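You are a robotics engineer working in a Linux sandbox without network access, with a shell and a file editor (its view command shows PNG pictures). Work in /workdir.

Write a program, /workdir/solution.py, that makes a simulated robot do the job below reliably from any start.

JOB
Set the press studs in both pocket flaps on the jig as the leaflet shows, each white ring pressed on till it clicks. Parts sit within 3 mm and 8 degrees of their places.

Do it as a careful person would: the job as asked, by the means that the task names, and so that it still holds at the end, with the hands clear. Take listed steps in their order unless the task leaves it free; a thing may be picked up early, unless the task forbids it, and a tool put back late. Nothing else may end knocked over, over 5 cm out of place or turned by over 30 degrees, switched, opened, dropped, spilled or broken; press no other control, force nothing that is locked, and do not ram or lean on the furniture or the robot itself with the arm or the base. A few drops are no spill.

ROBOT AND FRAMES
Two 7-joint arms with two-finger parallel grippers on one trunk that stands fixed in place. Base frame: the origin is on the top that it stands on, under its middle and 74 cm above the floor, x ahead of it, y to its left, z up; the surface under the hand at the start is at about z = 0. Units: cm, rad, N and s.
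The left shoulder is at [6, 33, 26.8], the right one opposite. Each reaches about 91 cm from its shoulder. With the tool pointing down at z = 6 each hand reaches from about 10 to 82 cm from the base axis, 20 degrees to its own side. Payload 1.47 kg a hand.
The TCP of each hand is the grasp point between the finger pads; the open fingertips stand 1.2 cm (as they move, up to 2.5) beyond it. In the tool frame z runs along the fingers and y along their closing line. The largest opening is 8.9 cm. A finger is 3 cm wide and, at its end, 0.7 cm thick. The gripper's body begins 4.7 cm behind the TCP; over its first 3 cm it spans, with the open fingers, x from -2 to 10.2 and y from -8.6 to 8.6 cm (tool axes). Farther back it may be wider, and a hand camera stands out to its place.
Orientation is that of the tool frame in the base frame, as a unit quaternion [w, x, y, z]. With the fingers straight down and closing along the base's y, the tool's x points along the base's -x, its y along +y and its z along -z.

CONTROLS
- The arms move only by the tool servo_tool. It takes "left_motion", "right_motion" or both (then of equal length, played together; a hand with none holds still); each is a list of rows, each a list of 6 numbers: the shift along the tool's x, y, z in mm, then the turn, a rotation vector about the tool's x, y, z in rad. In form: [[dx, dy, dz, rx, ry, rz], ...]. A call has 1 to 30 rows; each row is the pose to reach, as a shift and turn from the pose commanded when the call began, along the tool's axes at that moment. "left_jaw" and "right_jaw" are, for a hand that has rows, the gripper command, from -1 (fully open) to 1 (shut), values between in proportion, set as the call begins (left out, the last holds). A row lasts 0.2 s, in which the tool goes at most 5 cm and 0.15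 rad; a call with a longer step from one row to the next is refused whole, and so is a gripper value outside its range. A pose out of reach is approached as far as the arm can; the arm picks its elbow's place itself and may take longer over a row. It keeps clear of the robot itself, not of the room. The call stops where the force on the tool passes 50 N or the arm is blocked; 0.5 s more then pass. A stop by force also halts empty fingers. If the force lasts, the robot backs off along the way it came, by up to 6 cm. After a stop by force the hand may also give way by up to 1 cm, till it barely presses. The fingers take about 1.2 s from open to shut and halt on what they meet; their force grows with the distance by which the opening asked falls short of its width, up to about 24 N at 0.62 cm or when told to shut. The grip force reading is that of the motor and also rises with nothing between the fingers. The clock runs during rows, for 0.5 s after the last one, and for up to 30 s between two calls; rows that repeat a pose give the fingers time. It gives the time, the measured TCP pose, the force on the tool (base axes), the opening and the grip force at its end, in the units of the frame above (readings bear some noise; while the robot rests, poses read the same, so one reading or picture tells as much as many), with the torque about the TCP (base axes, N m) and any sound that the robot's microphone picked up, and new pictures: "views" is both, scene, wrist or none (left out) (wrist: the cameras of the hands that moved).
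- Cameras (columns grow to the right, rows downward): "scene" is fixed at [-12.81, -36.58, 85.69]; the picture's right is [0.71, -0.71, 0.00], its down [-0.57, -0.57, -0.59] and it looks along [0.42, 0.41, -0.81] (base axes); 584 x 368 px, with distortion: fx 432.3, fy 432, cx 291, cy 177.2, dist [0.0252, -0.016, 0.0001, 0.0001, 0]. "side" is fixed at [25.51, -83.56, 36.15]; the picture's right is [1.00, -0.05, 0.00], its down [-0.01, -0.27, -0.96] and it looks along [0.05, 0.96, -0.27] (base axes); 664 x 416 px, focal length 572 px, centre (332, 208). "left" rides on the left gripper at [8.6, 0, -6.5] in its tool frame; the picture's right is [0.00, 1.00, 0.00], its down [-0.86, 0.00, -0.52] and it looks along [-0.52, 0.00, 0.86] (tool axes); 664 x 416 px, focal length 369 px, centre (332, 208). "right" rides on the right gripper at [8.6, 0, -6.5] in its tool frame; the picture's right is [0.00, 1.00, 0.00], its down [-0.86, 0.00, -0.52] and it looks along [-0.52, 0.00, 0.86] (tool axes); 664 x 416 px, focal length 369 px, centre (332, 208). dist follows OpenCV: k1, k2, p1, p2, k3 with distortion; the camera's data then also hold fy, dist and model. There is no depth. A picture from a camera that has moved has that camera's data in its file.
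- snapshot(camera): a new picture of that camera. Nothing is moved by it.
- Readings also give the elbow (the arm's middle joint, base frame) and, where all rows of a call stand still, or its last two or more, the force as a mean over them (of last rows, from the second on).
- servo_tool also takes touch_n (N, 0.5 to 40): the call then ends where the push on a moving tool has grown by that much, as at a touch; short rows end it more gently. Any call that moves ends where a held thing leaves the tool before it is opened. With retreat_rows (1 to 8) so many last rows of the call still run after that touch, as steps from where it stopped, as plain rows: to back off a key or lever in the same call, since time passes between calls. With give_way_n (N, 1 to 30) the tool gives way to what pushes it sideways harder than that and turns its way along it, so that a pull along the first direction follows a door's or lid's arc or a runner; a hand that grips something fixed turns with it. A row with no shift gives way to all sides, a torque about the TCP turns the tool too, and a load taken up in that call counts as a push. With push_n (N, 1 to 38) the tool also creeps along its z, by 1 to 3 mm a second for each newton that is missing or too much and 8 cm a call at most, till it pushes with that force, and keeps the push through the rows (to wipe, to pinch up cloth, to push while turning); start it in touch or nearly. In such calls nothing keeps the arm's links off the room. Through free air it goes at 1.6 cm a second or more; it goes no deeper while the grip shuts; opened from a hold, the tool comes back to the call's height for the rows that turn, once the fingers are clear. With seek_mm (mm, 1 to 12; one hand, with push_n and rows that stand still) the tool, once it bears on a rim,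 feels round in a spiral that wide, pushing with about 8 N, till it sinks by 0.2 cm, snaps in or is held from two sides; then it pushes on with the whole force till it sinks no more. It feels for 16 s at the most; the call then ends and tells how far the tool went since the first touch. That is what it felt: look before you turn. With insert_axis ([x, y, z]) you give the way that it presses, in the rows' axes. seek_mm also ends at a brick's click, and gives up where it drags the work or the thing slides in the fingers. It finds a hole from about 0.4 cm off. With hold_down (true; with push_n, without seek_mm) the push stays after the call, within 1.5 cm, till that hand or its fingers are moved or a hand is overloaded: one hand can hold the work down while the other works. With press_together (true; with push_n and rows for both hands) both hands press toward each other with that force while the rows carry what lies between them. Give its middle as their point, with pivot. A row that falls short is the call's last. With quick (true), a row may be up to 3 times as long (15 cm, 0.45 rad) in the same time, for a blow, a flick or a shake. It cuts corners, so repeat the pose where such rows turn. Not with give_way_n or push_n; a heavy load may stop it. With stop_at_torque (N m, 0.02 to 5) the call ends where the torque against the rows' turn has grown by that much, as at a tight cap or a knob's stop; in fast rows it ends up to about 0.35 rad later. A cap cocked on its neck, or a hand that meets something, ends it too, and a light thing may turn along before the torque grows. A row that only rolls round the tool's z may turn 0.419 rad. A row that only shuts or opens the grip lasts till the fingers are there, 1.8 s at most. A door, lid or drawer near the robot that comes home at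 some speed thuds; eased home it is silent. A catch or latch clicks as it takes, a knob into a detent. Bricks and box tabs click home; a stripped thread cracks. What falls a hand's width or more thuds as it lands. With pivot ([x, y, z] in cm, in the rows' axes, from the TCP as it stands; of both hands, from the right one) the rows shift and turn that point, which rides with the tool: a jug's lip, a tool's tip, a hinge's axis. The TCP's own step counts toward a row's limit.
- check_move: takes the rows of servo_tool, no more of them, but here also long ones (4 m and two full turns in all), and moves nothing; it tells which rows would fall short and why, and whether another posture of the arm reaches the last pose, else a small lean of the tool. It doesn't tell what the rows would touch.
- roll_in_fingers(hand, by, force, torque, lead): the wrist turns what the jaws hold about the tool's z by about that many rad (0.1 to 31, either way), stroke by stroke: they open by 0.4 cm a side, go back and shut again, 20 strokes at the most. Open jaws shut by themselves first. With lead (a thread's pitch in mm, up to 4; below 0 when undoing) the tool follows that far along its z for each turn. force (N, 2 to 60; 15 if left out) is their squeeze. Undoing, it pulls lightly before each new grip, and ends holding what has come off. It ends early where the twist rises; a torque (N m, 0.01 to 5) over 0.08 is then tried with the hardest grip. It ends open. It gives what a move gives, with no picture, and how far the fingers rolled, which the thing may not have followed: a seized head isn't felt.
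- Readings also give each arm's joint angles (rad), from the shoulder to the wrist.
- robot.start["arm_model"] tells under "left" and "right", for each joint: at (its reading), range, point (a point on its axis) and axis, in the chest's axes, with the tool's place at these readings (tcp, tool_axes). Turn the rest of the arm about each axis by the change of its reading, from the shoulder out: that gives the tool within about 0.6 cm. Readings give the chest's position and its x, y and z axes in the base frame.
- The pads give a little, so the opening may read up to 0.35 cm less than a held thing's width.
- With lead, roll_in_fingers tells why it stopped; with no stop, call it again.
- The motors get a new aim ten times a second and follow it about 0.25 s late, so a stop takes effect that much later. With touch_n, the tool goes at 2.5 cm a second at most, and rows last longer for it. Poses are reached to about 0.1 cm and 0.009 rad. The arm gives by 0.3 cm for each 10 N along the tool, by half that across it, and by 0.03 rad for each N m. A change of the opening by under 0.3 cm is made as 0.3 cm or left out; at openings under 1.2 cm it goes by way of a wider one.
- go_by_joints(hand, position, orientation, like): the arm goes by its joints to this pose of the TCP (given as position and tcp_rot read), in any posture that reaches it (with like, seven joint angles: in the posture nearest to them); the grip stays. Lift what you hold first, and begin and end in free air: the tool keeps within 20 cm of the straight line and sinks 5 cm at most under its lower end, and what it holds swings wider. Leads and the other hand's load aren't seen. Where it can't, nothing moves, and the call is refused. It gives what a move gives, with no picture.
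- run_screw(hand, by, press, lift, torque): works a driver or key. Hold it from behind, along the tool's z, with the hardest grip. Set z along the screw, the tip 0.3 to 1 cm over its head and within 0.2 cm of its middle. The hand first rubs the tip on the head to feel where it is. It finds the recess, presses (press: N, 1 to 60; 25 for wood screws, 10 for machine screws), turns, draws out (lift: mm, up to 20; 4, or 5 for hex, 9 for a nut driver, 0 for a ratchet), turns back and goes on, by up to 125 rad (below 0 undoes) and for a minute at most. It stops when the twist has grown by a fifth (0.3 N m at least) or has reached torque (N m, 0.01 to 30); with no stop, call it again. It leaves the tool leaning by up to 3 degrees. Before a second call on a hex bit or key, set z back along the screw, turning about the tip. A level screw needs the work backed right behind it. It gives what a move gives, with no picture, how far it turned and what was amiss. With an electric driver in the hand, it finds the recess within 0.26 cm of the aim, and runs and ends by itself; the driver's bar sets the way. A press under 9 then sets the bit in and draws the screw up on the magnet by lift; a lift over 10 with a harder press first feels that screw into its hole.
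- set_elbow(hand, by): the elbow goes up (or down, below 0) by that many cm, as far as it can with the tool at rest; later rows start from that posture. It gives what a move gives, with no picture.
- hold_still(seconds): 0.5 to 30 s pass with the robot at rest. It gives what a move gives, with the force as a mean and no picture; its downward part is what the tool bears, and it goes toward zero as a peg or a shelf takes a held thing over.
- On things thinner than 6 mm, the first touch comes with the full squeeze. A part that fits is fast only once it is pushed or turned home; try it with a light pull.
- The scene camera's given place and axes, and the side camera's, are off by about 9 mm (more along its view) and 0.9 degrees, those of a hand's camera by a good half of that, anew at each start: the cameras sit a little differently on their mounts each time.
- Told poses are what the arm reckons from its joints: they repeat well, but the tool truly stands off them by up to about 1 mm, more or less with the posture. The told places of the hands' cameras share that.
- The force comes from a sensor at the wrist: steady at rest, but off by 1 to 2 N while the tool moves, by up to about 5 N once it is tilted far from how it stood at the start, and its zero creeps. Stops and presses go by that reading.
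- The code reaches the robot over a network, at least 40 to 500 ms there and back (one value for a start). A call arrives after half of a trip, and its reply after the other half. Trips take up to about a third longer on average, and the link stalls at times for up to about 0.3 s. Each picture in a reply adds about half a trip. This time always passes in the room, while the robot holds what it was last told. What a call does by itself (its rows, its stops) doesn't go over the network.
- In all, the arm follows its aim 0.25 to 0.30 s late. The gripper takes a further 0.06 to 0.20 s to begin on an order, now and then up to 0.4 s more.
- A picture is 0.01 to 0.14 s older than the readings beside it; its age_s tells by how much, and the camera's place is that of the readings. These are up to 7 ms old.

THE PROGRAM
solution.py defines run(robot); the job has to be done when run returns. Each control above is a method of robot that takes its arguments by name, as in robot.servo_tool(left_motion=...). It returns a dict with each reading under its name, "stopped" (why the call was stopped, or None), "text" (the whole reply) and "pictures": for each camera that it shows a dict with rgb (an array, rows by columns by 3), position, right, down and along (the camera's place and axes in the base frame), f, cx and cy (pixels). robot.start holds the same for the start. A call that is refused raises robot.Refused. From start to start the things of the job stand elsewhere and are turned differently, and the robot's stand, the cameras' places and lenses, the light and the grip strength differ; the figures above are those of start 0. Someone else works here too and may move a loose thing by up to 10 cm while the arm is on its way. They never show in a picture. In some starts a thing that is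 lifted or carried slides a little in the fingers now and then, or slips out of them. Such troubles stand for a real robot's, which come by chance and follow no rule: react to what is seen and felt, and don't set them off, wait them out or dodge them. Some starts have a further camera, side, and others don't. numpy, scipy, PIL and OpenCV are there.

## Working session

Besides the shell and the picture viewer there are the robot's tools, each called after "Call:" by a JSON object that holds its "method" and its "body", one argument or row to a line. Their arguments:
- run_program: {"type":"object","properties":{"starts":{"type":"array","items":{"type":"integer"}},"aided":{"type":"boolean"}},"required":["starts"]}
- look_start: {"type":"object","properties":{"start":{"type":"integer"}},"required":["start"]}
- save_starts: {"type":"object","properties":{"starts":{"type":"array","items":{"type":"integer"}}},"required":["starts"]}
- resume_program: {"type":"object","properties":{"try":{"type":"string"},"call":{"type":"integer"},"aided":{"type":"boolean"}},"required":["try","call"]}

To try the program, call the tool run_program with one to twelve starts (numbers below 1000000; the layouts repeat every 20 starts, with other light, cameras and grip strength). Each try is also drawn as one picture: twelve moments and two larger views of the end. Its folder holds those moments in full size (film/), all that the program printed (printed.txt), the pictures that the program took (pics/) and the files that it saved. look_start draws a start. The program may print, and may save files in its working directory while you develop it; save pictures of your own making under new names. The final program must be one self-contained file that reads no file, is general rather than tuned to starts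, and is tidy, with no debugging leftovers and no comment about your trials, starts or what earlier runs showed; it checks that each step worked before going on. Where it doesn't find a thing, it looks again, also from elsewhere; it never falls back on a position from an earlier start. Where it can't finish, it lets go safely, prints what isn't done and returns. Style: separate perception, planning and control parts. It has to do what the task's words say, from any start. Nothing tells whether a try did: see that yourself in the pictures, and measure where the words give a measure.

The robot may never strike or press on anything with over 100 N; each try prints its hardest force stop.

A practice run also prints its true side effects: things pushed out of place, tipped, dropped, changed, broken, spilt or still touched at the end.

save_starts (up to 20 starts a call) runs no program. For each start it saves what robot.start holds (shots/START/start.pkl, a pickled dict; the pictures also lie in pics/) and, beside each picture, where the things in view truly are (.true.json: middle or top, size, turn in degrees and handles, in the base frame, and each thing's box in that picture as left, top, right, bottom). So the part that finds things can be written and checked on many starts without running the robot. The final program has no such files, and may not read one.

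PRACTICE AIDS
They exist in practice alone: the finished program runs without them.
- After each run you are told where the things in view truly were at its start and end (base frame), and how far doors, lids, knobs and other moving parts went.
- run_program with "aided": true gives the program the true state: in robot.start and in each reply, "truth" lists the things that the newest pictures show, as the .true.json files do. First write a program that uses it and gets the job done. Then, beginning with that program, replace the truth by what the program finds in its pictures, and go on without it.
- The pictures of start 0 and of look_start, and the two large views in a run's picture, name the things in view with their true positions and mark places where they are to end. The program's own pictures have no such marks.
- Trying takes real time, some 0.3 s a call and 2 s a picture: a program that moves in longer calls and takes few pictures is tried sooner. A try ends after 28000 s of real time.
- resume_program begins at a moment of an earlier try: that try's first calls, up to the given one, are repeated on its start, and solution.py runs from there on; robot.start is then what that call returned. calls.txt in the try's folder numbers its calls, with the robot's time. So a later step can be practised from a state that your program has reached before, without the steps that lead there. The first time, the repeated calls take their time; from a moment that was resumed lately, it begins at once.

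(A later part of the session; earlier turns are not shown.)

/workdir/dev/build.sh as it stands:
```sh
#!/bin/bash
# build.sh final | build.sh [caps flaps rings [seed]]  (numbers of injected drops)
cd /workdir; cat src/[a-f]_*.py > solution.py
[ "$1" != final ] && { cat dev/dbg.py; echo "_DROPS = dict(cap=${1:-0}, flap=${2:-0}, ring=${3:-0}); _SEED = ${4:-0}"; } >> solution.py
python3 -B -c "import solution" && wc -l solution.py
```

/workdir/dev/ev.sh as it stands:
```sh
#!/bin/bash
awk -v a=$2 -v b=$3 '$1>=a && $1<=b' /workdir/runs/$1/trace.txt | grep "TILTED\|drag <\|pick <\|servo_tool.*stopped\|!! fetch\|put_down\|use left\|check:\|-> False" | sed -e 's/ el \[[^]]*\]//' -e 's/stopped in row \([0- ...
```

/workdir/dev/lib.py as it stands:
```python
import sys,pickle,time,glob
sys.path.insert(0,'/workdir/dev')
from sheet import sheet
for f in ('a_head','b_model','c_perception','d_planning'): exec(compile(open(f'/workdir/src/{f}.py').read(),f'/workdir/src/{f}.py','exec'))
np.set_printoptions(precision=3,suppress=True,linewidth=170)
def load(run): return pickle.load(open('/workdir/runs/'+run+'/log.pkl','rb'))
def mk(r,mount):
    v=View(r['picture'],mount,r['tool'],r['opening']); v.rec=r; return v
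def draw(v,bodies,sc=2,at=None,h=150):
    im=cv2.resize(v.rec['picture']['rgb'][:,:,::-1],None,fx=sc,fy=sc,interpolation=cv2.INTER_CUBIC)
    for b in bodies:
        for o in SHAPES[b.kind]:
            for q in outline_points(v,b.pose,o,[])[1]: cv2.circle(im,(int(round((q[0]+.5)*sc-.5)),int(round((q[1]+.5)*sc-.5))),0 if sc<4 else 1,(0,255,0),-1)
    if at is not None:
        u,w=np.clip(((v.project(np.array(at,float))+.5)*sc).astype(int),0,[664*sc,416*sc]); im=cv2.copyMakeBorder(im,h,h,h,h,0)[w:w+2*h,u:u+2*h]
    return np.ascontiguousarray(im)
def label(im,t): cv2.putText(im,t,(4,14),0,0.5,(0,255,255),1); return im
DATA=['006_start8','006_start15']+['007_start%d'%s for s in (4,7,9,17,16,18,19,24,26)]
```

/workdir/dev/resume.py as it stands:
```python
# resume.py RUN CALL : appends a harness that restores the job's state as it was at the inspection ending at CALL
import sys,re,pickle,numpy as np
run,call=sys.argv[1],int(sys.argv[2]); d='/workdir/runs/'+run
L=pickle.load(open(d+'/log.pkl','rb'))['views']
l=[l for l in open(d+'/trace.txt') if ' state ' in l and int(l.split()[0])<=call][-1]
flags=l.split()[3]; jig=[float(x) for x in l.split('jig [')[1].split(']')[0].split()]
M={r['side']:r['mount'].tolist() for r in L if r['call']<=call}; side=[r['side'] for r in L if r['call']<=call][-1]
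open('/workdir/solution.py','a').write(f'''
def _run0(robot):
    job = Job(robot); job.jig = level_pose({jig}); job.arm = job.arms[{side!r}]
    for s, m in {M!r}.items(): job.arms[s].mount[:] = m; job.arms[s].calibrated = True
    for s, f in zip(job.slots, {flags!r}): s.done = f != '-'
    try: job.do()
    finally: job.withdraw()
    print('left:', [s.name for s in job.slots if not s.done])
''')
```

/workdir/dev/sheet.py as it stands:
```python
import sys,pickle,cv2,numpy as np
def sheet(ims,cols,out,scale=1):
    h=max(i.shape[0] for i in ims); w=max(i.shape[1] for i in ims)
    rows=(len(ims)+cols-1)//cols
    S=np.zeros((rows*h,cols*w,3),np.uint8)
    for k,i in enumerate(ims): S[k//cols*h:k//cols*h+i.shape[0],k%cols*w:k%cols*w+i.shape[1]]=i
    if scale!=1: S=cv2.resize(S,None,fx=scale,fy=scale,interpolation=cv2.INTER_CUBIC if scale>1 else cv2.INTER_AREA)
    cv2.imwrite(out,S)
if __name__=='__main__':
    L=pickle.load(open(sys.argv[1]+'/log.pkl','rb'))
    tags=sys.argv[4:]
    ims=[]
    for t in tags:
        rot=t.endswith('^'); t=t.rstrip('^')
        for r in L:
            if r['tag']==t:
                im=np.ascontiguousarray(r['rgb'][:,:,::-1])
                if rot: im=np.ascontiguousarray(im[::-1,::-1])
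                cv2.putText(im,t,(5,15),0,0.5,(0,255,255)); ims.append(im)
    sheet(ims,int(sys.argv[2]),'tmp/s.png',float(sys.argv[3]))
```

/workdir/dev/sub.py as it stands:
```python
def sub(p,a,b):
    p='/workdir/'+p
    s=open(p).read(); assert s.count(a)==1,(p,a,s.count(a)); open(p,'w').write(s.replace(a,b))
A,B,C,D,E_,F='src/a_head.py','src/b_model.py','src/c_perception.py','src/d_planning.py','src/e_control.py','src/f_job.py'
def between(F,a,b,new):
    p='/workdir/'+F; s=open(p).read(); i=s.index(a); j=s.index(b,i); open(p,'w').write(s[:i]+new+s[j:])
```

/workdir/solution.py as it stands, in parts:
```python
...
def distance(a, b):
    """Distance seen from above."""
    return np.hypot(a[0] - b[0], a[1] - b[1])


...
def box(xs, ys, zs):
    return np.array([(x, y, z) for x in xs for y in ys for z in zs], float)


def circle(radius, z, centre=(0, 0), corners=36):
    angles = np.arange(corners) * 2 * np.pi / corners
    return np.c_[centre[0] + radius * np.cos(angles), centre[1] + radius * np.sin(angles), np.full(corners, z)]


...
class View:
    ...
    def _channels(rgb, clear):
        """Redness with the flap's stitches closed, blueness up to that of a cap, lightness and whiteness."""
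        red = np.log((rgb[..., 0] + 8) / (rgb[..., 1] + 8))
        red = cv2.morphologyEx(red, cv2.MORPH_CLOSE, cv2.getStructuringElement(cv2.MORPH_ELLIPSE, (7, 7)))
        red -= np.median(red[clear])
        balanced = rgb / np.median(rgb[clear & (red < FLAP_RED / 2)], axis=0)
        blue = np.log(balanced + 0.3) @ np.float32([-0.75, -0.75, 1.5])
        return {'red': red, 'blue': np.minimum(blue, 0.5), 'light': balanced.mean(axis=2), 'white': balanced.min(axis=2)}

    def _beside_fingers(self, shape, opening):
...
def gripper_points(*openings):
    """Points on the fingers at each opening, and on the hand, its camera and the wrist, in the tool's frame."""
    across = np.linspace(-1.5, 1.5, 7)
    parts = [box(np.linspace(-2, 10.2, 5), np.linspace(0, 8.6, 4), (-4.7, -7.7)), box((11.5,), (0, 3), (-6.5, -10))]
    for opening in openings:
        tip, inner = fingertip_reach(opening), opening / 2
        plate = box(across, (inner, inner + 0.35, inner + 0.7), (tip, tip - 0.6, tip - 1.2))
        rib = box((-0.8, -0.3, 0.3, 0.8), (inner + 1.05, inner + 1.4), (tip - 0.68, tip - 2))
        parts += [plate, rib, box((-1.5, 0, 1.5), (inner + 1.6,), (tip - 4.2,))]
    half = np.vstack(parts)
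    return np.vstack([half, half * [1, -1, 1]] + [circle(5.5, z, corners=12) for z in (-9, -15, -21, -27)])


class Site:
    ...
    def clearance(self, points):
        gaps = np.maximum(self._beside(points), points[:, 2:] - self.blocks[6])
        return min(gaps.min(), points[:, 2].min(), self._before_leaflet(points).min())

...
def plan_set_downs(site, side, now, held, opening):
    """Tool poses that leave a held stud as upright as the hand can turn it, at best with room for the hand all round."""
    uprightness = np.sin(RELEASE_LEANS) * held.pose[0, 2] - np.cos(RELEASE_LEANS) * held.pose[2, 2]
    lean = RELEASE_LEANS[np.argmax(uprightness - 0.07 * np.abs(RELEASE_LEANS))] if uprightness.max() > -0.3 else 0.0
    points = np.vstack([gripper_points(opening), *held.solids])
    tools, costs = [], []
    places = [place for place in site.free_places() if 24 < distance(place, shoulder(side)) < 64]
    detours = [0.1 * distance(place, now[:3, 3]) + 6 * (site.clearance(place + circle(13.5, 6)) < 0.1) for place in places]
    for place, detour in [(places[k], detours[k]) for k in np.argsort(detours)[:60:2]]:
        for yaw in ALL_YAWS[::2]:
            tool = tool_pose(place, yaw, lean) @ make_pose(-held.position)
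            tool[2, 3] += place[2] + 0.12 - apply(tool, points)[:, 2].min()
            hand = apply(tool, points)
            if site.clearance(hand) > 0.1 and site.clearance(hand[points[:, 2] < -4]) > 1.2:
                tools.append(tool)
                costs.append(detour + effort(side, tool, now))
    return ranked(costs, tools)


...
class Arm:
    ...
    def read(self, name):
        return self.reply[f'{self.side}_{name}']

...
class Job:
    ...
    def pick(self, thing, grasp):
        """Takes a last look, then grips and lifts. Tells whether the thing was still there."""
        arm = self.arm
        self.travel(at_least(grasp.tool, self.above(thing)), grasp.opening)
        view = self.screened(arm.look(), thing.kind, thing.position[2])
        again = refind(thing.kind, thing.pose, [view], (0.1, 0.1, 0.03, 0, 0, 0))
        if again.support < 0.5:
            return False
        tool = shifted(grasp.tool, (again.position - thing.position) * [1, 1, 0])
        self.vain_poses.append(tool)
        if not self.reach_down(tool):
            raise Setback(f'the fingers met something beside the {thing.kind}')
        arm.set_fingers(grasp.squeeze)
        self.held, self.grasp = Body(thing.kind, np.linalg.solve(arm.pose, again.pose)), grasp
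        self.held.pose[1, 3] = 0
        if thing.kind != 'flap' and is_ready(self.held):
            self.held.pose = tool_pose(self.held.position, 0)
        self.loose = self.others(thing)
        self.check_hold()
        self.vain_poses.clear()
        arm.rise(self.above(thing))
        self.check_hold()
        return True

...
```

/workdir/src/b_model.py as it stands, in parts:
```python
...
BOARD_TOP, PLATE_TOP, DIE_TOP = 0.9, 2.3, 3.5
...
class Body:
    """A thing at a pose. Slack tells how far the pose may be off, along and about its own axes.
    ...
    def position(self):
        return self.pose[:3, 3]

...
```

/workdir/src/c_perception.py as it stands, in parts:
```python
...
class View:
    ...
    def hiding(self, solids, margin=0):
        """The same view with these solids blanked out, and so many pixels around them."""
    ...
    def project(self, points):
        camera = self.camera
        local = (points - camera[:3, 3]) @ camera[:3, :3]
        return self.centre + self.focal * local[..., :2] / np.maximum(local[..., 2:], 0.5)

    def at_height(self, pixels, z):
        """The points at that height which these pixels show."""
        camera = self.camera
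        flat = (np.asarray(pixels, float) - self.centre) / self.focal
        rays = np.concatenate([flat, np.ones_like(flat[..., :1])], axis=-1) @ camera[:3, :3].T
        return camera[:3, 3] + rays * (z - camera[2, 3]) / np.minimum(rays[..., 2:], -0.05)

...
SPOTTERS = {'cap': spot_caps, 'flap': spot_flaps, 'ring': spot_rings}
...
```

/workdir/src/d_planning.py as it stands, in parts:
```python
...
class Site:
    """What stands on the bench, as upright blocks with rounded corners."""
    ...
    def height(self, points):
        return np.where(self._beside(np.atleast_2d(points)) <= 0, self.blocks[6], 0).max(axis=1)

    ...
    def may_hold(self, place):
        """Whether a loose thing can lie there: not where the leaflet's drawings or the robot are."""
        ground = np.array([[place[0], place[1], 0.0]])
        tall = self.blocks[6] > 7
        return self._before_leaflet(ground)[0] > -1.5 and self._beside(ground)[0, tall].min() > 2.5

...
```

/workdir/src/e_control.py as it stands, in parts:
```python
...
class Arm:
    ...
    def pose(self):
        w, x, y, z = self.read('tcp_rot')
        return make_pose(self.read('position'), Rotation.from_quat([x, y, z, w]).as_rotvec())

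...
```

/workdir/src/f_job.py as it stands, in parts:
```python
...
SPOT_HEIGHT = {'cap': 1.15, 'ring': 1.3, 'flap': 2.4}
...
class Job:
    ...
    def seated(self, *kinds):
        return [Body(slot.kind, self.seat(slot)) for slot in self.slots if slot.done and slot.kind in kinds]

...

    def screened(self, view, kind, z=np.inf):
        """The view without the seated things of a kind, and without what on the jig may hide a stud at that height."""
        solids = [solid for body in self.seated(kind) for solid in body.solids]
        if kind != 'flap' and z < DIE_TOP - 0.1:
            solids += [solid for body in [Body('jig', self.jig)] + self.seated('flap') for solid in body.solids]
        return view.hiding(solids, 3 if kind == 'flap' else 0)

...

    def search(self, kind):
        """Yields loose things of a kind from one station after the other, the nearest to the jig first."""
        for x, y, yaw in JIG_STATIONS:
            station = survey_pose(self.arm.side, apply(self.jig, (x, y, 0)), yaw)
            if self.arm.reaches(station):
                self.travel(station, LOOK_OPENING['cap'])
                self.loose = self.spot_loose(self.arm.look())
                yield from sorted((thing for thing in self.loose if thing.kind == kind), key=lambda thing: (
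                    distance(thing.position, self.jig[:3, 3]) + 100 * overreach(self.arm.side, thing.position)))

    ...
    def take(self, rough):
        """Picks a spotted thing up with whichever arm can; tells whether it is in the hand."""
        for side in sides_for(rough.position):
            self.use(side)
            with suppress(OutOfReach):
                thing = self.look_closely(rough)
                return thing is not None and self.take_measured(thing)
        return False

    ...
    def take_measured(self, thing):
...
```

```bash
cd /workdir/dev; python3 - <<'EOF'
from sub import *
sub(F,"if again.support < 0.5:","if again.support < 0.25:")
EOF
./build.sh; cat x_drop.py >> ../solution.py; echo "_KIND, _N = 'ring', 12" >> ../solution.py
```

```text
1638 solution.py
```

Call:
{"method": "run_program", "body": {
  "starts": [24,31,35,52],
  "aided": true
}}

```text
start 24: the program ran to its end; ended at 1462 s after 892 calls; force stops 0; side effects: none; picture: runs/033_start24/film.png
truly, at the start (base frame, cm): sewn pocket flap middle [42.2, 14.5, 2.4], turned -87.0 degrees; sewn pocket flap middle [42.2, -23.5, 2.4], turned -93.0 degrees; stud cap middle [25.4, 23.8, 1.6], turned -54.0 degrees; stud cap middle [19.3, 17.8, 1.0], turned 156.0 degrees; stud cap middle [50.7, 14.2, 1.6], turned 30.0 degrees; stud cap middle [32.5, 15.8, 2.0], turned 32.0 degrees; stud ring middle [25.7, -20.0, 1.9], turned -90.0 degrees; stud ring middle [25.7, -26.0, 1.9], turned -90.0 degrees; stud ring middle [31.7, -20.0, 1.9], turned -90.0 degrees; stud ring middle [31.7, -26.0, 1.9], turned -90.0 degrees; press stud leaflet middle [63.7, -3.7, 13.3], turned -91.0 degrees; press stud board middle [36.2, -4.5, 1.2], turned -90.0 degrees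; stud jig middle [31.2, -4.5, 2.5], turned -90.0 degrees
truly, at the end (base frame, cm): sewn pocket flap middle [35.7, -4.5, 3.8], turned -90.0 degrees; sewn pocket flap middle [27.2, -4.5, 3.8], turned -90.0 degrees; stud cap middle [26.0, -7.7, 4.0], turned -17.0 degrees; stud cap middle [26.0, -1.3, 4.0], turned 0.0 degrees; stud cap middle [34.5, -7.7, 4.0], turned 69.0 degrees; stud cap middle [34.5, -1.3, 4.0], turned 18.0 degrees; stud ring middle [34.5, -7.7, 4.3], turned -87.0 degrees; stud ring middle [17.1, 14.5, 0.4], turned -112.0 degrees; stud ring middle [34.5, -1.3, 4.3], turned -92.0 degrees; stud ring middle [26.0, -1.3, 4.3], turned -90.0 degrees; stud jig middle [31.2, -4.5, 2.5], turned -90.0 degrees; press stud board middle [36.2, -4.5, 1.2], turned -90.0 degrees
0 calls 326 341 []
1 calls 345 365 []
2 calls 369 510 ['a ring had to be pulled free', 'the fingers met something be']
3 calls 516 608 []
4 calls 612 632 []
5 calls 637 684 []
6 calls 689 709 []
7 calls 713 733 []
8 calls 737 757 []
9 calls 761 781 []
10 calls 785 805 []
11 calls 809 829 []
12 calls 833 885 []

start 31: the program ran to its end; ended at 1852 s after 1186 calls; force stops 0; side effects: none; picture: runs/033_start31/film.png
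truly, at the start (base frame, cm): sewn pocket flap middle [37.2, 9.5, 2.4], turned -87.0 degrees; sewn pocket flap middle [37.2, -28.5, 2.4], turned -93.0 degrees; stud cap middle [17.9, 2.4, 1.6], turned 131.0 degrees; stud cap middle [24.4, 17.3, 1.6], turned -85.0 degrees; stud cap middle [46.1, 0.0, 1.6], turned 120.0 degrees; stud cap middle [45.7, -12.0, 1.6], turned -176.0 degrees; stud ring middle [20.7, -25.0, 1.9], turned -90.0 degrees; stud ring middle [20.7, -31.0, 1.9], turned -90.0 degrees; stud ring middle [26.7, -25.0, 1.9], turned -90.0 degrees; stud ring middle [26.7, -31.0, 1.9], turned -90.0 degrees; press stud leaflet middle [59.3, -5.9, 13.3], turned -88.0 degrees; press stud board middle [31.2, -9.5, 1.2], turned -90.0 degrees; stud jig middle [26.2, -9.5, 2.5], turned -90.0 degrees
truly, at the end (base frame, cm): sewn pocket flap middle [30.6, -9.4, 3.8], turned -91.0 degrees; sewn pocket flap middle [22.1, -9.5, 3.8], turned -91.0 degrees; stud cap middle [21.0, -6.3, 4.0], turned -168.0 degrees; stud cap middle [20.9, -12.7, 4.0], turned -47.0 degrees; stud cap middle [29.4, -12.7, 4.0], turned 147.0 degrees; stud cap middle [29.4, -6.2, 4.0], turned -90.0 degrees; stud ring middle [21.0, -6.3, 4.3], turned -87.0 degrees; stud ring middle [31.7, 11.0, 1.3], turned 92.0 degrees; stud ring middle [29.4, -6.2, 4.3], turned -91.0 degrees; stud ring middle [29.4, -12.7, 4.3], turned -87.0 degrees; stud jig middle [26.2, -9.5, 2.5], turned -90.0 degrees; press stud board middle [31.2, -9.5, 1.2], turned -90.0 degrees; press stud leaflet middle [59.3, -5.9, 13.3], turned -88.0 degrees
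0 calls 280 296 []
1 calls 301 329 []
2 calls 333 353 []
3 calls 358 378 []
4 calls 382 499 ['a ring had to be pulled free', 'a ring had to be pulled free']
5 calls 503 682 ['the ring is not in the finge', 'a ring had to be pulled free', 'a ring had to be pulled free']
6 calls 686 762 []
harness a pose was out of reach
7 calls 763 791 []
8 calls 795 815 []
9 calls 819 839 []
10 calls 843 960 ['the fingers met something be']
11 calls 964 1127 ['the ring is not in the finge', 'a ring had to be pulled free']
12 calls 1131 1179 []

start 35: the program ran to its end; ended at 1920 s after 1001 calls; force stops 0; side effects: none; picture: runs/033_start35/film.png
truly, at the start (base frame, cm): sewn pocket flap middle [42.2, 24.5, 2.4], turned -87.0 degrees; sewn pocket flap middle [42.2, -13.5, 2.4], turned -93.0 degrees; stud cap middle [30.4, 33.8, 1.6], turned 77.0 degrees; stud cap middle [25.8, 31.0, 1.6], turned -117.0 degrees; stud cap middle [49.4, 13.2, 1.6], turned -99.0 degrees; stud cap middle [49.6, 20.4, 1.6], turned -149.0 degrees; stud ring middle [25.7, -10.0, 1.9], turned -90.0 degrees; stud ring middle [25.7, -16.0, 1.9], turned -90.0 degrees; stud ring middle [31.7, -10.0, 1.9], turned -90.0 degrees; stud ring middle [31.7, -16.0, 1.9], turned -90.0 degrees; stud jig middle [31.2, 5.5, 2.5], turned -90.0 degrees; press stud board middle [36.2, 5.5, 1.2], turned -90.0 degrees; press stud leaflet middle [64.2, 4.1, 13.3], turned -91.0 degrees
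truly, at the end (base frame, cm): sewn pocket flap middle [27.3, 5.5, 3.8], turned -90.0 degrees; sewn pocket flap middle [35.7, 5.6, 3.8], turned -90.0 degrees; stud cap middle [26.1, 8.7, 4.0], turned -156.0 degrees; stud cap middle [26.1, 2.3, 4.0], turned -45.0 degrees; stud cap middle [34.4, 8.8, 4.0], turned -39.0 degrees; stud cap middle [34.4, 2.4, 4.0], turned -63.0 degrees; stud ring middle [34.4, 2.4, 4.3], turned -90.0 degrees; stud ring middle [33.7, 17.0, 1.3], turned 168.0 degrees; stud ring middle [34.4, 8.8, 4.3], turned -90.0 degrees; stud ring middle [26.1, 8.7, 4.3], turned -87.0 degrees; stud jig middle [31.2, 5.5, 2.5], turned -90.0 degrees; press stud board middle [36.2, 5.5, 1.2], turned -90.0 degrees; press stud leaflet middle [64.2, 4.1, 13.3], turned -91.0 degrees
0 calls 285 300 []
1 calls 304 357 []
harness a pose was out of reach
2 calls 359 394 []
3 calls 398 566 ['the fingers met something be', 'the fingers met something be', 'the held thing left the tool']
4 calls 570 590 []
5 calls 594 614 []
6 calls 618 638 []
7 calls 642 689 []
8 calls 693 713 []
9 calls 717 737 []
10 calls 741 945 ['a ring had to be pulled free', 'a ring had to be pulled free', 'the fingers met something be', 'a ring had to be pulled free']
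11 calls 949 969 []
12 calls 973 994 []

start 52: the program ran to its end; ended at 1025 s after 642 calls; force stops 0; side effects: none; picture: runs/033_start52/film.png
truly, at the start (base frame, cm): sewn pocket flap middle [42.2, 19.5, 2.4], turned -87.0 degrees; sewn pocket flap middle [42.2, -18.5, 2.4], turned -93.0 degrees; stud cap middle [17.0, 1.0, 0.7], turned -26.0 degrees; stud cap middle [21.5, 13.5, 1.6], turned 137.0 degrees; stud cap middle [48.4, 9.9, 1.6], turned 89.0 degrees; stud cap middle [44.6, 1.2, 1.6], turned -95.0 degrees; stud ring middle [25.7, -15.0, 1.9], turned -90.0 degrees; stud ring middle [25.7, -21.0, 1.9], turned -90.0 degrees; stud ring middle [31.7, -15.0, 1.9], turned -90.0 degrees; stud ring middle [31.7, -21.0, 1.9], turned -90.0 degrees; press stud board middle [36.2, 0.5, 1.2], turned -90.0 degrees; stud jig middle [31.2, 0.5, 2.5], turned -90.0 degrees; press stud leaflet middle [64.8, 0.9, 13.3], turned -91.0 degrees
truly, at the end (base frame, cm): sewn pocket flap middle [35.7, 0.6, 3.8], turned -90.0 degrees; sewn pocket flap middle [27.2, 0.5, 3.8], turned -90.0 degrees; stud cap middle [26.0, 3.7, 4.0], turned 43.0 degrees; stud cap middle [26.0, -2.7, 4.0], turned 177.0 degrees; stud cap middle [34.5, -2.6, 4.0], turned 141.0 degrees; stud cap middle [34.5, 3.8, 4.0], turned -37.0 degrees; stud ring middle [34.5, -2.6, 4.3], turned -90.0 degrees; stud ring middle [34.6, 4.3, 5.0], turned -126.0 degrees; stud ring middle [34.5, 3.8, 4.3], turned -93.0 degrees; stud ring middle [26.0, 3.7, 4.3], turned -95.0 degrees; stud jig middle [31.2, 0.5, 2.5], turned -90.0 degrees; press stud board middle [36.2, 0.5, 1.2], turned -90.0 degrees; press stud leaflet middle [64.8, 0.9, 13.3], turned -91.0 degrees
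0 calls 287 302 []
STUCK ['the fingers met something be', 'the fingers met something be', 'no ring could be taken', 'no ring could be taken', 'the fingers met something be', 'no ring could be taken', 'the fingers met something be', 'the fingers met something be']
```

```bash
cd /workdir; dev/ev.sh 033_start52 300 480 170 | head -30; grep -n "take <\|-> <ring" runs/033_start52/trace.txt | tail -12 | cut -c1-120
```

```text
339 520 pick <ring [34.3 4.2 4.51] yaw 140 tilt 160.6 sup 0.68> <SNATCH [33.9 4.19 7.42] y-90 l-0 open 1.4 cost 29.1>
342 530 servo_tool right [33.92, 4.22, 7.87] F [-1.1, 0.1, 2.2] w 1.36 0.1 TOUCH r12
342 530 !! fetch Setback('the fingers met something beside the ring')
376 580 pick <ring [34.58 4.37 4.45] yaw 48 tilt 139.8 sup 0.67> <SNATCH [34.8 4.65 7.55] y140 l-0 open 1.3 cost 27.2>
379 590 servo_tool right [34.83, 4.73, 7.9] F [-1.0, 0.3, 1.9] w 1.29 0.1 TOUCH r11
379 590 !! fetch Setback('the fingers met something beside the ring')
415 648 pick <ring [34.17 4.92 4.69] yaw -44 tilt 75.7 sup 0.61> <SNATCH [34.09 5.04 7.58] y-140 l-0 open 1.7 cost 24.9>
417 652 -> False
432 676 !! fetch Setback('no ring could be taken')
465 728 -> False
480 753 !! fetch Setback('no ring could be taken')
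361:363   561  take <ring [34.47  4.84  4.29] yaw -0 tilt 0.0 sup 0.00>
364:375   580    -> <ring [34.58  4.37  4.45] yaw 48 tilt 139.8 sup 0.67>
384:402   630  take <ring [34.43  4.81  4.29] yaw -0 tilt 0.0 sup 0.00>
387:414   648    -> <ring [34.17  4.92  4.69] yaw -44 tilt 75.7 sup 0.61>
411:453   709  take <ring [34.5   4.82  4.29] yaw -0 tilt 0.0 sup 0.00>
433:501   787  take <ring [34.43  4.76  4.29] yaw -0 tilt 0.0 sup 0.00>
436:513   806    -> <ring [34.3   4.2   4.44] yaw 95 tilt 161.1 sup 0.63>
456:539   848  take <ring [34.51  4.84  4.29] yaw -0 tilt 0.0 sup 0.00>
478:587   926  take <ring [34.47  4.82  4.29] yaw -0 tilt 0.0 sup 0.00>
481:599   945    -> <ring [34.55  4.37  4.47] yaw 49 tilt 140.7 sup 0.60>
501:625   993  take <ring [34.46  4.81  4.29] yaw -0 tilt 0.0 sup 0.00>
504:637  1011    -> <ring [34.31  4.29  4.32] yaw 87 tilt 147.4 sup 0.61>
```

```bash
cd /workdir/dev; python3 - <<'EOF'
from lib import *
L=load('033_start52')['views']
I=[i for i,r in enumerate(L) if 345<r['call']<380]
sheet([label(draw(mk(L[i],L[i]['mount']),[],3,(34.6,4.3,5),150),'v%d %s'%(i,L[i]['tag'])) for i in I][:8],4,'/workdir/tmp/s.png',1)
print([t for t in L[I[3]]['truth'] if 'ring' in t['name']])
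EOF
```

```text
[{'name': 'stud ring', 'centre': [34.4, -2.6, 4.3], 'size': [1.9, 1.9, 0.8], 'yaw': -90.0, 'tilt': 0, 'foot_top_z': [3.9, 4.7]}, {'name': 'stud ring', 'centre': [34.6, 4.3, 5.0], 'size': [1.9, 1.9, 0.8], 'yaw': -127.0, 'tilt': 0, 'foot_top_z': [4.7, 5.4]}, {'name': 'stud ring', 'centre': [34.5, 3.7, 4.3], 'size': [1.9, 1.9, 0.8], 'yaw': -93.0, 'tilt': 0, 'foot_top_z': [3.9, 4.7]}, {'name': 'stud ring', 'centre': [26.0, 3.7, 4.3], 'size': [1.9, 1.9, 0.8], 'yaw': -95.0, 'tilt': 0, 'foot_top_z': [3.9, 4.7]}]
```

View /workdir/tmp/s.png

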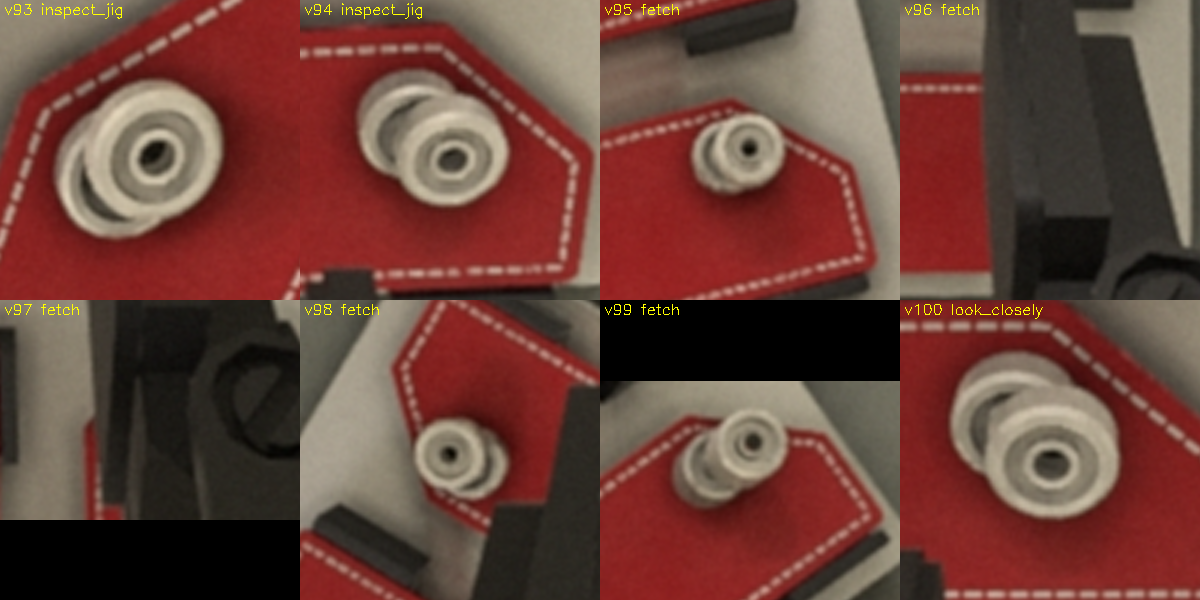

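```bash
cd /workdir/dev; python3 - <<'EOF'
from sub import *
between(F,"    def screened(","    def search(",'''    def screened(self, view, kind, z=None):
        """The view without the seated things of a kind; for a stud at a height, without what may hide it there."""
        bodies = self.seated(kind)
        if z is not None and kind != 'flap':
            bodies = [body for body in bodies if z < body.position[2] + 0.6]
            bodies += ([Body('jig', self.jig)] + self.seated('flap')) * int(z < DIE_TOP - 0.1)
        return view.hiding([solid for body in bodies for solid in body.solids], 3 if kind == 'flap' else 0)

    def is_seated(self, thing):
        return any(np.linalg.norm(thing.position - other.position) < 0.7 for other in self.seated(thing.kind))

    def spot_loose(self, view):
        """The loose things in a view, each at the height of what it seems to lie on."""
        site, things = Site(self.jig, self.seated('flap', 'ring')), []
        for kind, spotter in SPOTTERS.items():
            for thing in spotter(self.screened(view, kind), SPOT_HEIGHT[kind]):
                pixel, grounds = view.project(thing.position), np.arange(4.7, -0.05, -0.1)
                points = np.array([view.at_height(pixel, z) for z in grounds + thing.underside])
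                lying = points[np.argmax(grounds < site.height(points) + 0.05)]
                if kind != 'flap' or lying[2] > thing.position[2]:
                    thing.pose[:3, 3] = lying
                if site.may_hold(thing.position):
                    things.append(thing)
        return things

''')
sub(F,"return thing is not None and self.take_measured(thing)","return thing is not None and not self.is_seated(thing) and self.take_measured(thing)")
EOF
grep -n "state" ../runs/033_start52/trace.txt | awk '$1+0>0' | sed -n 10,13p | cut -c1-60; ./build.sh; python3 resume.py 033_start52 312
```

```text
280:259   396  state ccccffrr-- jig [31.21  0.49  0.  ] y0 l
312:287   440  state ccccffrrr- jig [31.21  0.48  0.  ] y0 l
332:311   478  state ccccffrrr- jig [31.23  0.46  0.  ] y0 l
354:348   538  state ccccffrrr- jig [31.21  0.47  0.  ] y0 l
1642 solution.py
```

Call:
{"method": "resume_program", "body": {
  "try": "033_start52",
  "call": 311
}}

```text
start 52: the program ran to its end; ended at 550 s after 45 calls; force stops 0; side effects: none; picture: runs/034_start52/film.png
truly, at the start (base frame, cm): sewn pocket flap middle [42.2, 19.5, 2.4], turned -87.0 degrees; sewn pocket flap middle [42.2, -18.5, 2.4], turned -93.0 degrees; stud cap middle [17.0, 1.0, 0.7], turned -26.0 degrees; stud cap middle [21.5, 13.5, 1.6], turned 137.0 degrees; stud cap middle [48.4, 9.9, 1.6], turned 89.0 degrees; stud cap middle [44.6, 1.2, 1.6], turned -95.0 degrees; stud ring middle [25.7, -15.0, 1.9], turned -90.0 degrees; stud ring middle [25.7, -21.0, 1.9], turned -90.0 degrees; stud ring middle [31.7, -15.0, 1.9], turned -90.0 degrees; stud ring middle [31.7, -21.0, 1.9], turned -90.0 degrees; press stud board middle [36.2, 0.5, 1.2], turned -90.0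 degrees; stud jig middle [31.2, 0.5, 2.5], turned -90.0 degrees; press stud leaflet middle [64.8, 0.9, 13.3], turned -91.0 degrees
truly, at the end (base frame, cm): sewn pocket flap middle [35.6, 0.6, 3.8], turned -90.0 degrees; sewn pocket flap middle [27.2, 0.5, 3.8], turned -90.0 degrees; stud cap middle [26.0, 3.6, 4.0], turned 43.0 degrees; stud cap middle [26.0, -2.7, 4.0], turned 177.0 degrees; stud cap middle [34.4, -2.6, 4.0], turned 141.0 degrees; stud cap middle [34.5, 3.7, 4.0], turned -38.0 degrees; stud ring middle [34.4, -2.6, 4.3], turned -90.0 degrees; stud ring middle [26.0, -2.7, 4.3], turned -126.0 degrees; stud ring middle [34.5, 3.7, 4.3], turned -94.0 degrees; stud ring middle [26.0, 3.6, 4.3], turned -95.0 degrees; stud jig middle [31.2, 0.5, 2.5], turned -90.0 degrees; press stud board middle [36.2, 0.5, 1.2], turned -90.0 degrees; press stud leaflet middle [64.8, 0.9, 13.3], turned -91.0 degrees
left: []
```

```bash
cd /workdir; r=$(ls runs | tail -1); grep "take <\|-> <ring\|pick <\|state\|!!" runs/$r/trace.txt | cut -c1-150 | head; for r in 033_start31 033_start35 033_start24; do echo == $r; grep "drag <\|!! pick" -B4 runs/$r/trace.txt | grep "drag <\| pick <\|!! pick" | sed 's/  */ /g; s/Setback//' | cut -c1-135; done
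```

```text
  4   482  state ccccffrrr- jig [31.2   0.48  0.  ] y0 l0 mount [ 0.12  0.43 -0.4   0.07 -0.88 -0.13]
 19   507   take <ring [34.51  4.23  5.09] yaw -0 tilt 0.0 sup 0.00>
 25   516     -> <ring [34.56  4.32  5.12] yaw -0 tilt 0.0 sup 0.93>
 26   516    pick <ring [34.56  4.32  5.12] yaw -0 tilt 0.0 sup 0.93> <grasp [34.56  4.32  7.45] y-80 l-0 open 3.0 cost 0.0>
 44   546  state ccccffrrrr jig [31.2   0.49  0.  ] y0 l0 mount [ 0.12  0.43 -0.4   0.07 -0.88 -0.13]
== 033_start31
415 608 drag <ring [ 26.57 -14.27 2.79] yaw -180 tilt 153.2 sup 0.60>
472 705 drag <ring [ 26.77 -14.23 2.62] yaw -0 tilt 0.0 sup 0.76>
524 775 pick <ring [ 25.92 -11.21 3.3 ] yaw -161 tilt 127.0 sup 0.90> <SNATCH [ 25.92 -10.28 6.48] y-100 l-0 open 1.3 cost 28.8>
528 784 !! pick ('the ring is not in the fingers')
576 862 drag <ring [ 25.67 -11.09 2.67] yaw -0 tilt 180.0 sup 0.96>
598 893 drag <ring [ 26.23 -10.42 2.66] yaw -0 tilt 180.0 sup 0.90>
877 1340 pick <ring [27.11 1.94 1.2 ] yaw -0 tilt 180.0 sup 0.88> <grasp [26.21 1.18 3.61] y-140 l56 open 3.0 cost -15.0>
881 1351 !! pick ('the fingers met something beside the ring')
1002 1551 pick <ring [26.91 -8.29 3.17] yaw -64 tilt 126.9 sup 0.84> <SNATCH [27.03 -8.3 6.39] y-130 l-0 open 1.4 cost 29.0>
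1006 1561 !! pick ('the ring is not in the fingers')
1046 1625 drag <ring [27.18 -8.73 2.72] yaw -88 tilt 161.7 sup 0.61>
== 033_start35
435 804 pick <ring [29.22 16.97 1.23] yaw -0 tilt 180.0 sup 0.91> <grasp [28.62 15.94 3.63] y-120 l56 open 3.0 cost -15.0>
439 816 !! pick ('the fingers met something beside the ring')
457 848 pick <ring [29.25 16.98 1.18] yaw -0 tilt 180.0 sup 0.97> <grasp [29.05 15.81 3.58] y-100 l56 open 3.0 cost -15.0>
461 861 !! pick ('the fingers met something beside the ring')
761 1437 drag <ring [32.1 10.42 3.22] yaw -8 tilt 88.7 sup 0.77>
788 1490 drag <ring [32.06 10.21 3.2 ] yaw -8 tilt 88.0 sup 0.77>
816 1545 pick <ring [32.23 11.5 3.22] yaw -7 tilt 88.3 sup 0.71> <SNATCH [32.76 12.18 6.27] y-130 l-0 open 2.1 cost 31.4>
819 1554 !! pick ('the fingers met something beside the ring')
856 1623 drag <ring [32.23 11.48 3.21] yaw -7 tilt 89.0 sup 0.75>
== 033_start24
386 606 drag <ring [32.23 -3.72 2.63] yaw -0 tilt 180.0 sup 0.91>
427 672 pick <ring [32.25 7.11 1.27] yaw -0 tilt 180.0 sup 0.86> <grasp [31.49 6.2 3.68] y-130 l56 open 3.0 cost -15.0>
431 685 !! pick ('the fingers met something beside the ring')
```

```bash
cd /workdir/dev; python3 - <<'EOF'
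from sub import *
sub(D,'''    parts = [box(np.linspace(-2, 10.2, 5), np.linspace(0, 8.6, 4), (-4.7, -7.7)), box((11.5,), (0, 3), (-6.5, -10))]
''','''    parts = [box(np.linspace(1, 10.2, 4), np.linspace(0, 8.6, 4), (-4.7, -7.7)),
             box((-2,), np.linspace(0, 8.6, 12), (-4.7, -6.2, -7.7)), box((11.5,), (0, 3), (-6.5, -10))]
''')
sub(C,'''        blue = np.log(balanced + 0.3) @ np.float32([-0.75, -0.75, 1.5])
        return {'red': red, 'blue': np.minimum(blue, 0.5), 'light': balanced.mean(axis=2), 'white': balanced.min(axis=2)}
''','''        blue = np.minimum(np.log(balanced + 0.3) @ np.float32([-0.75, -0.75, 1.5]), 0.5)
        return {'red': red, 'blue': blue, 'light': balanced.mean(axis=2), 'white': balanced.min(axis=2)}
''')
sub(D,'''    """Tool poses that leave a held stud as upright as the hand can turn it, at best with room for the hand all round."""''','''    """Tool poses that leave a held stud as upright as the hand can turn it, at best with room all round."""''')
sub(D,'''    detours = [0.1 * distance(place, now[:3, 3]) + 6 * (site.clearance(place + circle(13.5, 6)) < 0.1) for place in places]
''','''    detours = [0.1 * distance(place, now[:3, 3]) + 6 * (site.clearance(place + circle(13.5, 6)) < 0.1)
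               for place in places]
''')
EOF
./build.sh final; cd ..; awk 'length>120{print FILENAME": "FNR": "length}' solution.py; python3 - <<'EOF'
import ast,re,collections
src=open('/workdir/solution.py').read(); t=ast.parse(src)
names=set()
for n in ast.walk(t):
    if isinstance(n,(ast.FunctionDef,ast.ClassDef)): names.add(n.name)
    if isinstance(n,ast.Name) and isinstance(n.ctx,ast.Store): names.add(n.id)
    if isinstance(n,ast.Attribute) and isinstance(n.ctx,ast.Store): names.add(n.attr)
    if isinstance(n,ast.alias): names.add(n.asname or n.name)
print([n for n in names if len(re.findall(r'\b'+n+r'\b',src))<2])
for f in ast.walk(t):
    if isinstance(f,ast.FunctionDef):
        used={n.id for n in ast.walk(f) if isinstance(n,ast.Name) and isinstance(n.ctx,ast.Load)}
        st={n.id for n in ast.walk(f) if isinstance(n,ast.Name) and isinstance(n.ctx,ast.Store)}|{a.arg for a in f.args.args}
        if st-used-{'_','self'}: print(f.name,st-used-{'_','self'})
EOF
dev/build.sh
```

```text
1544 solution.py
[]
1644 solution.py
```

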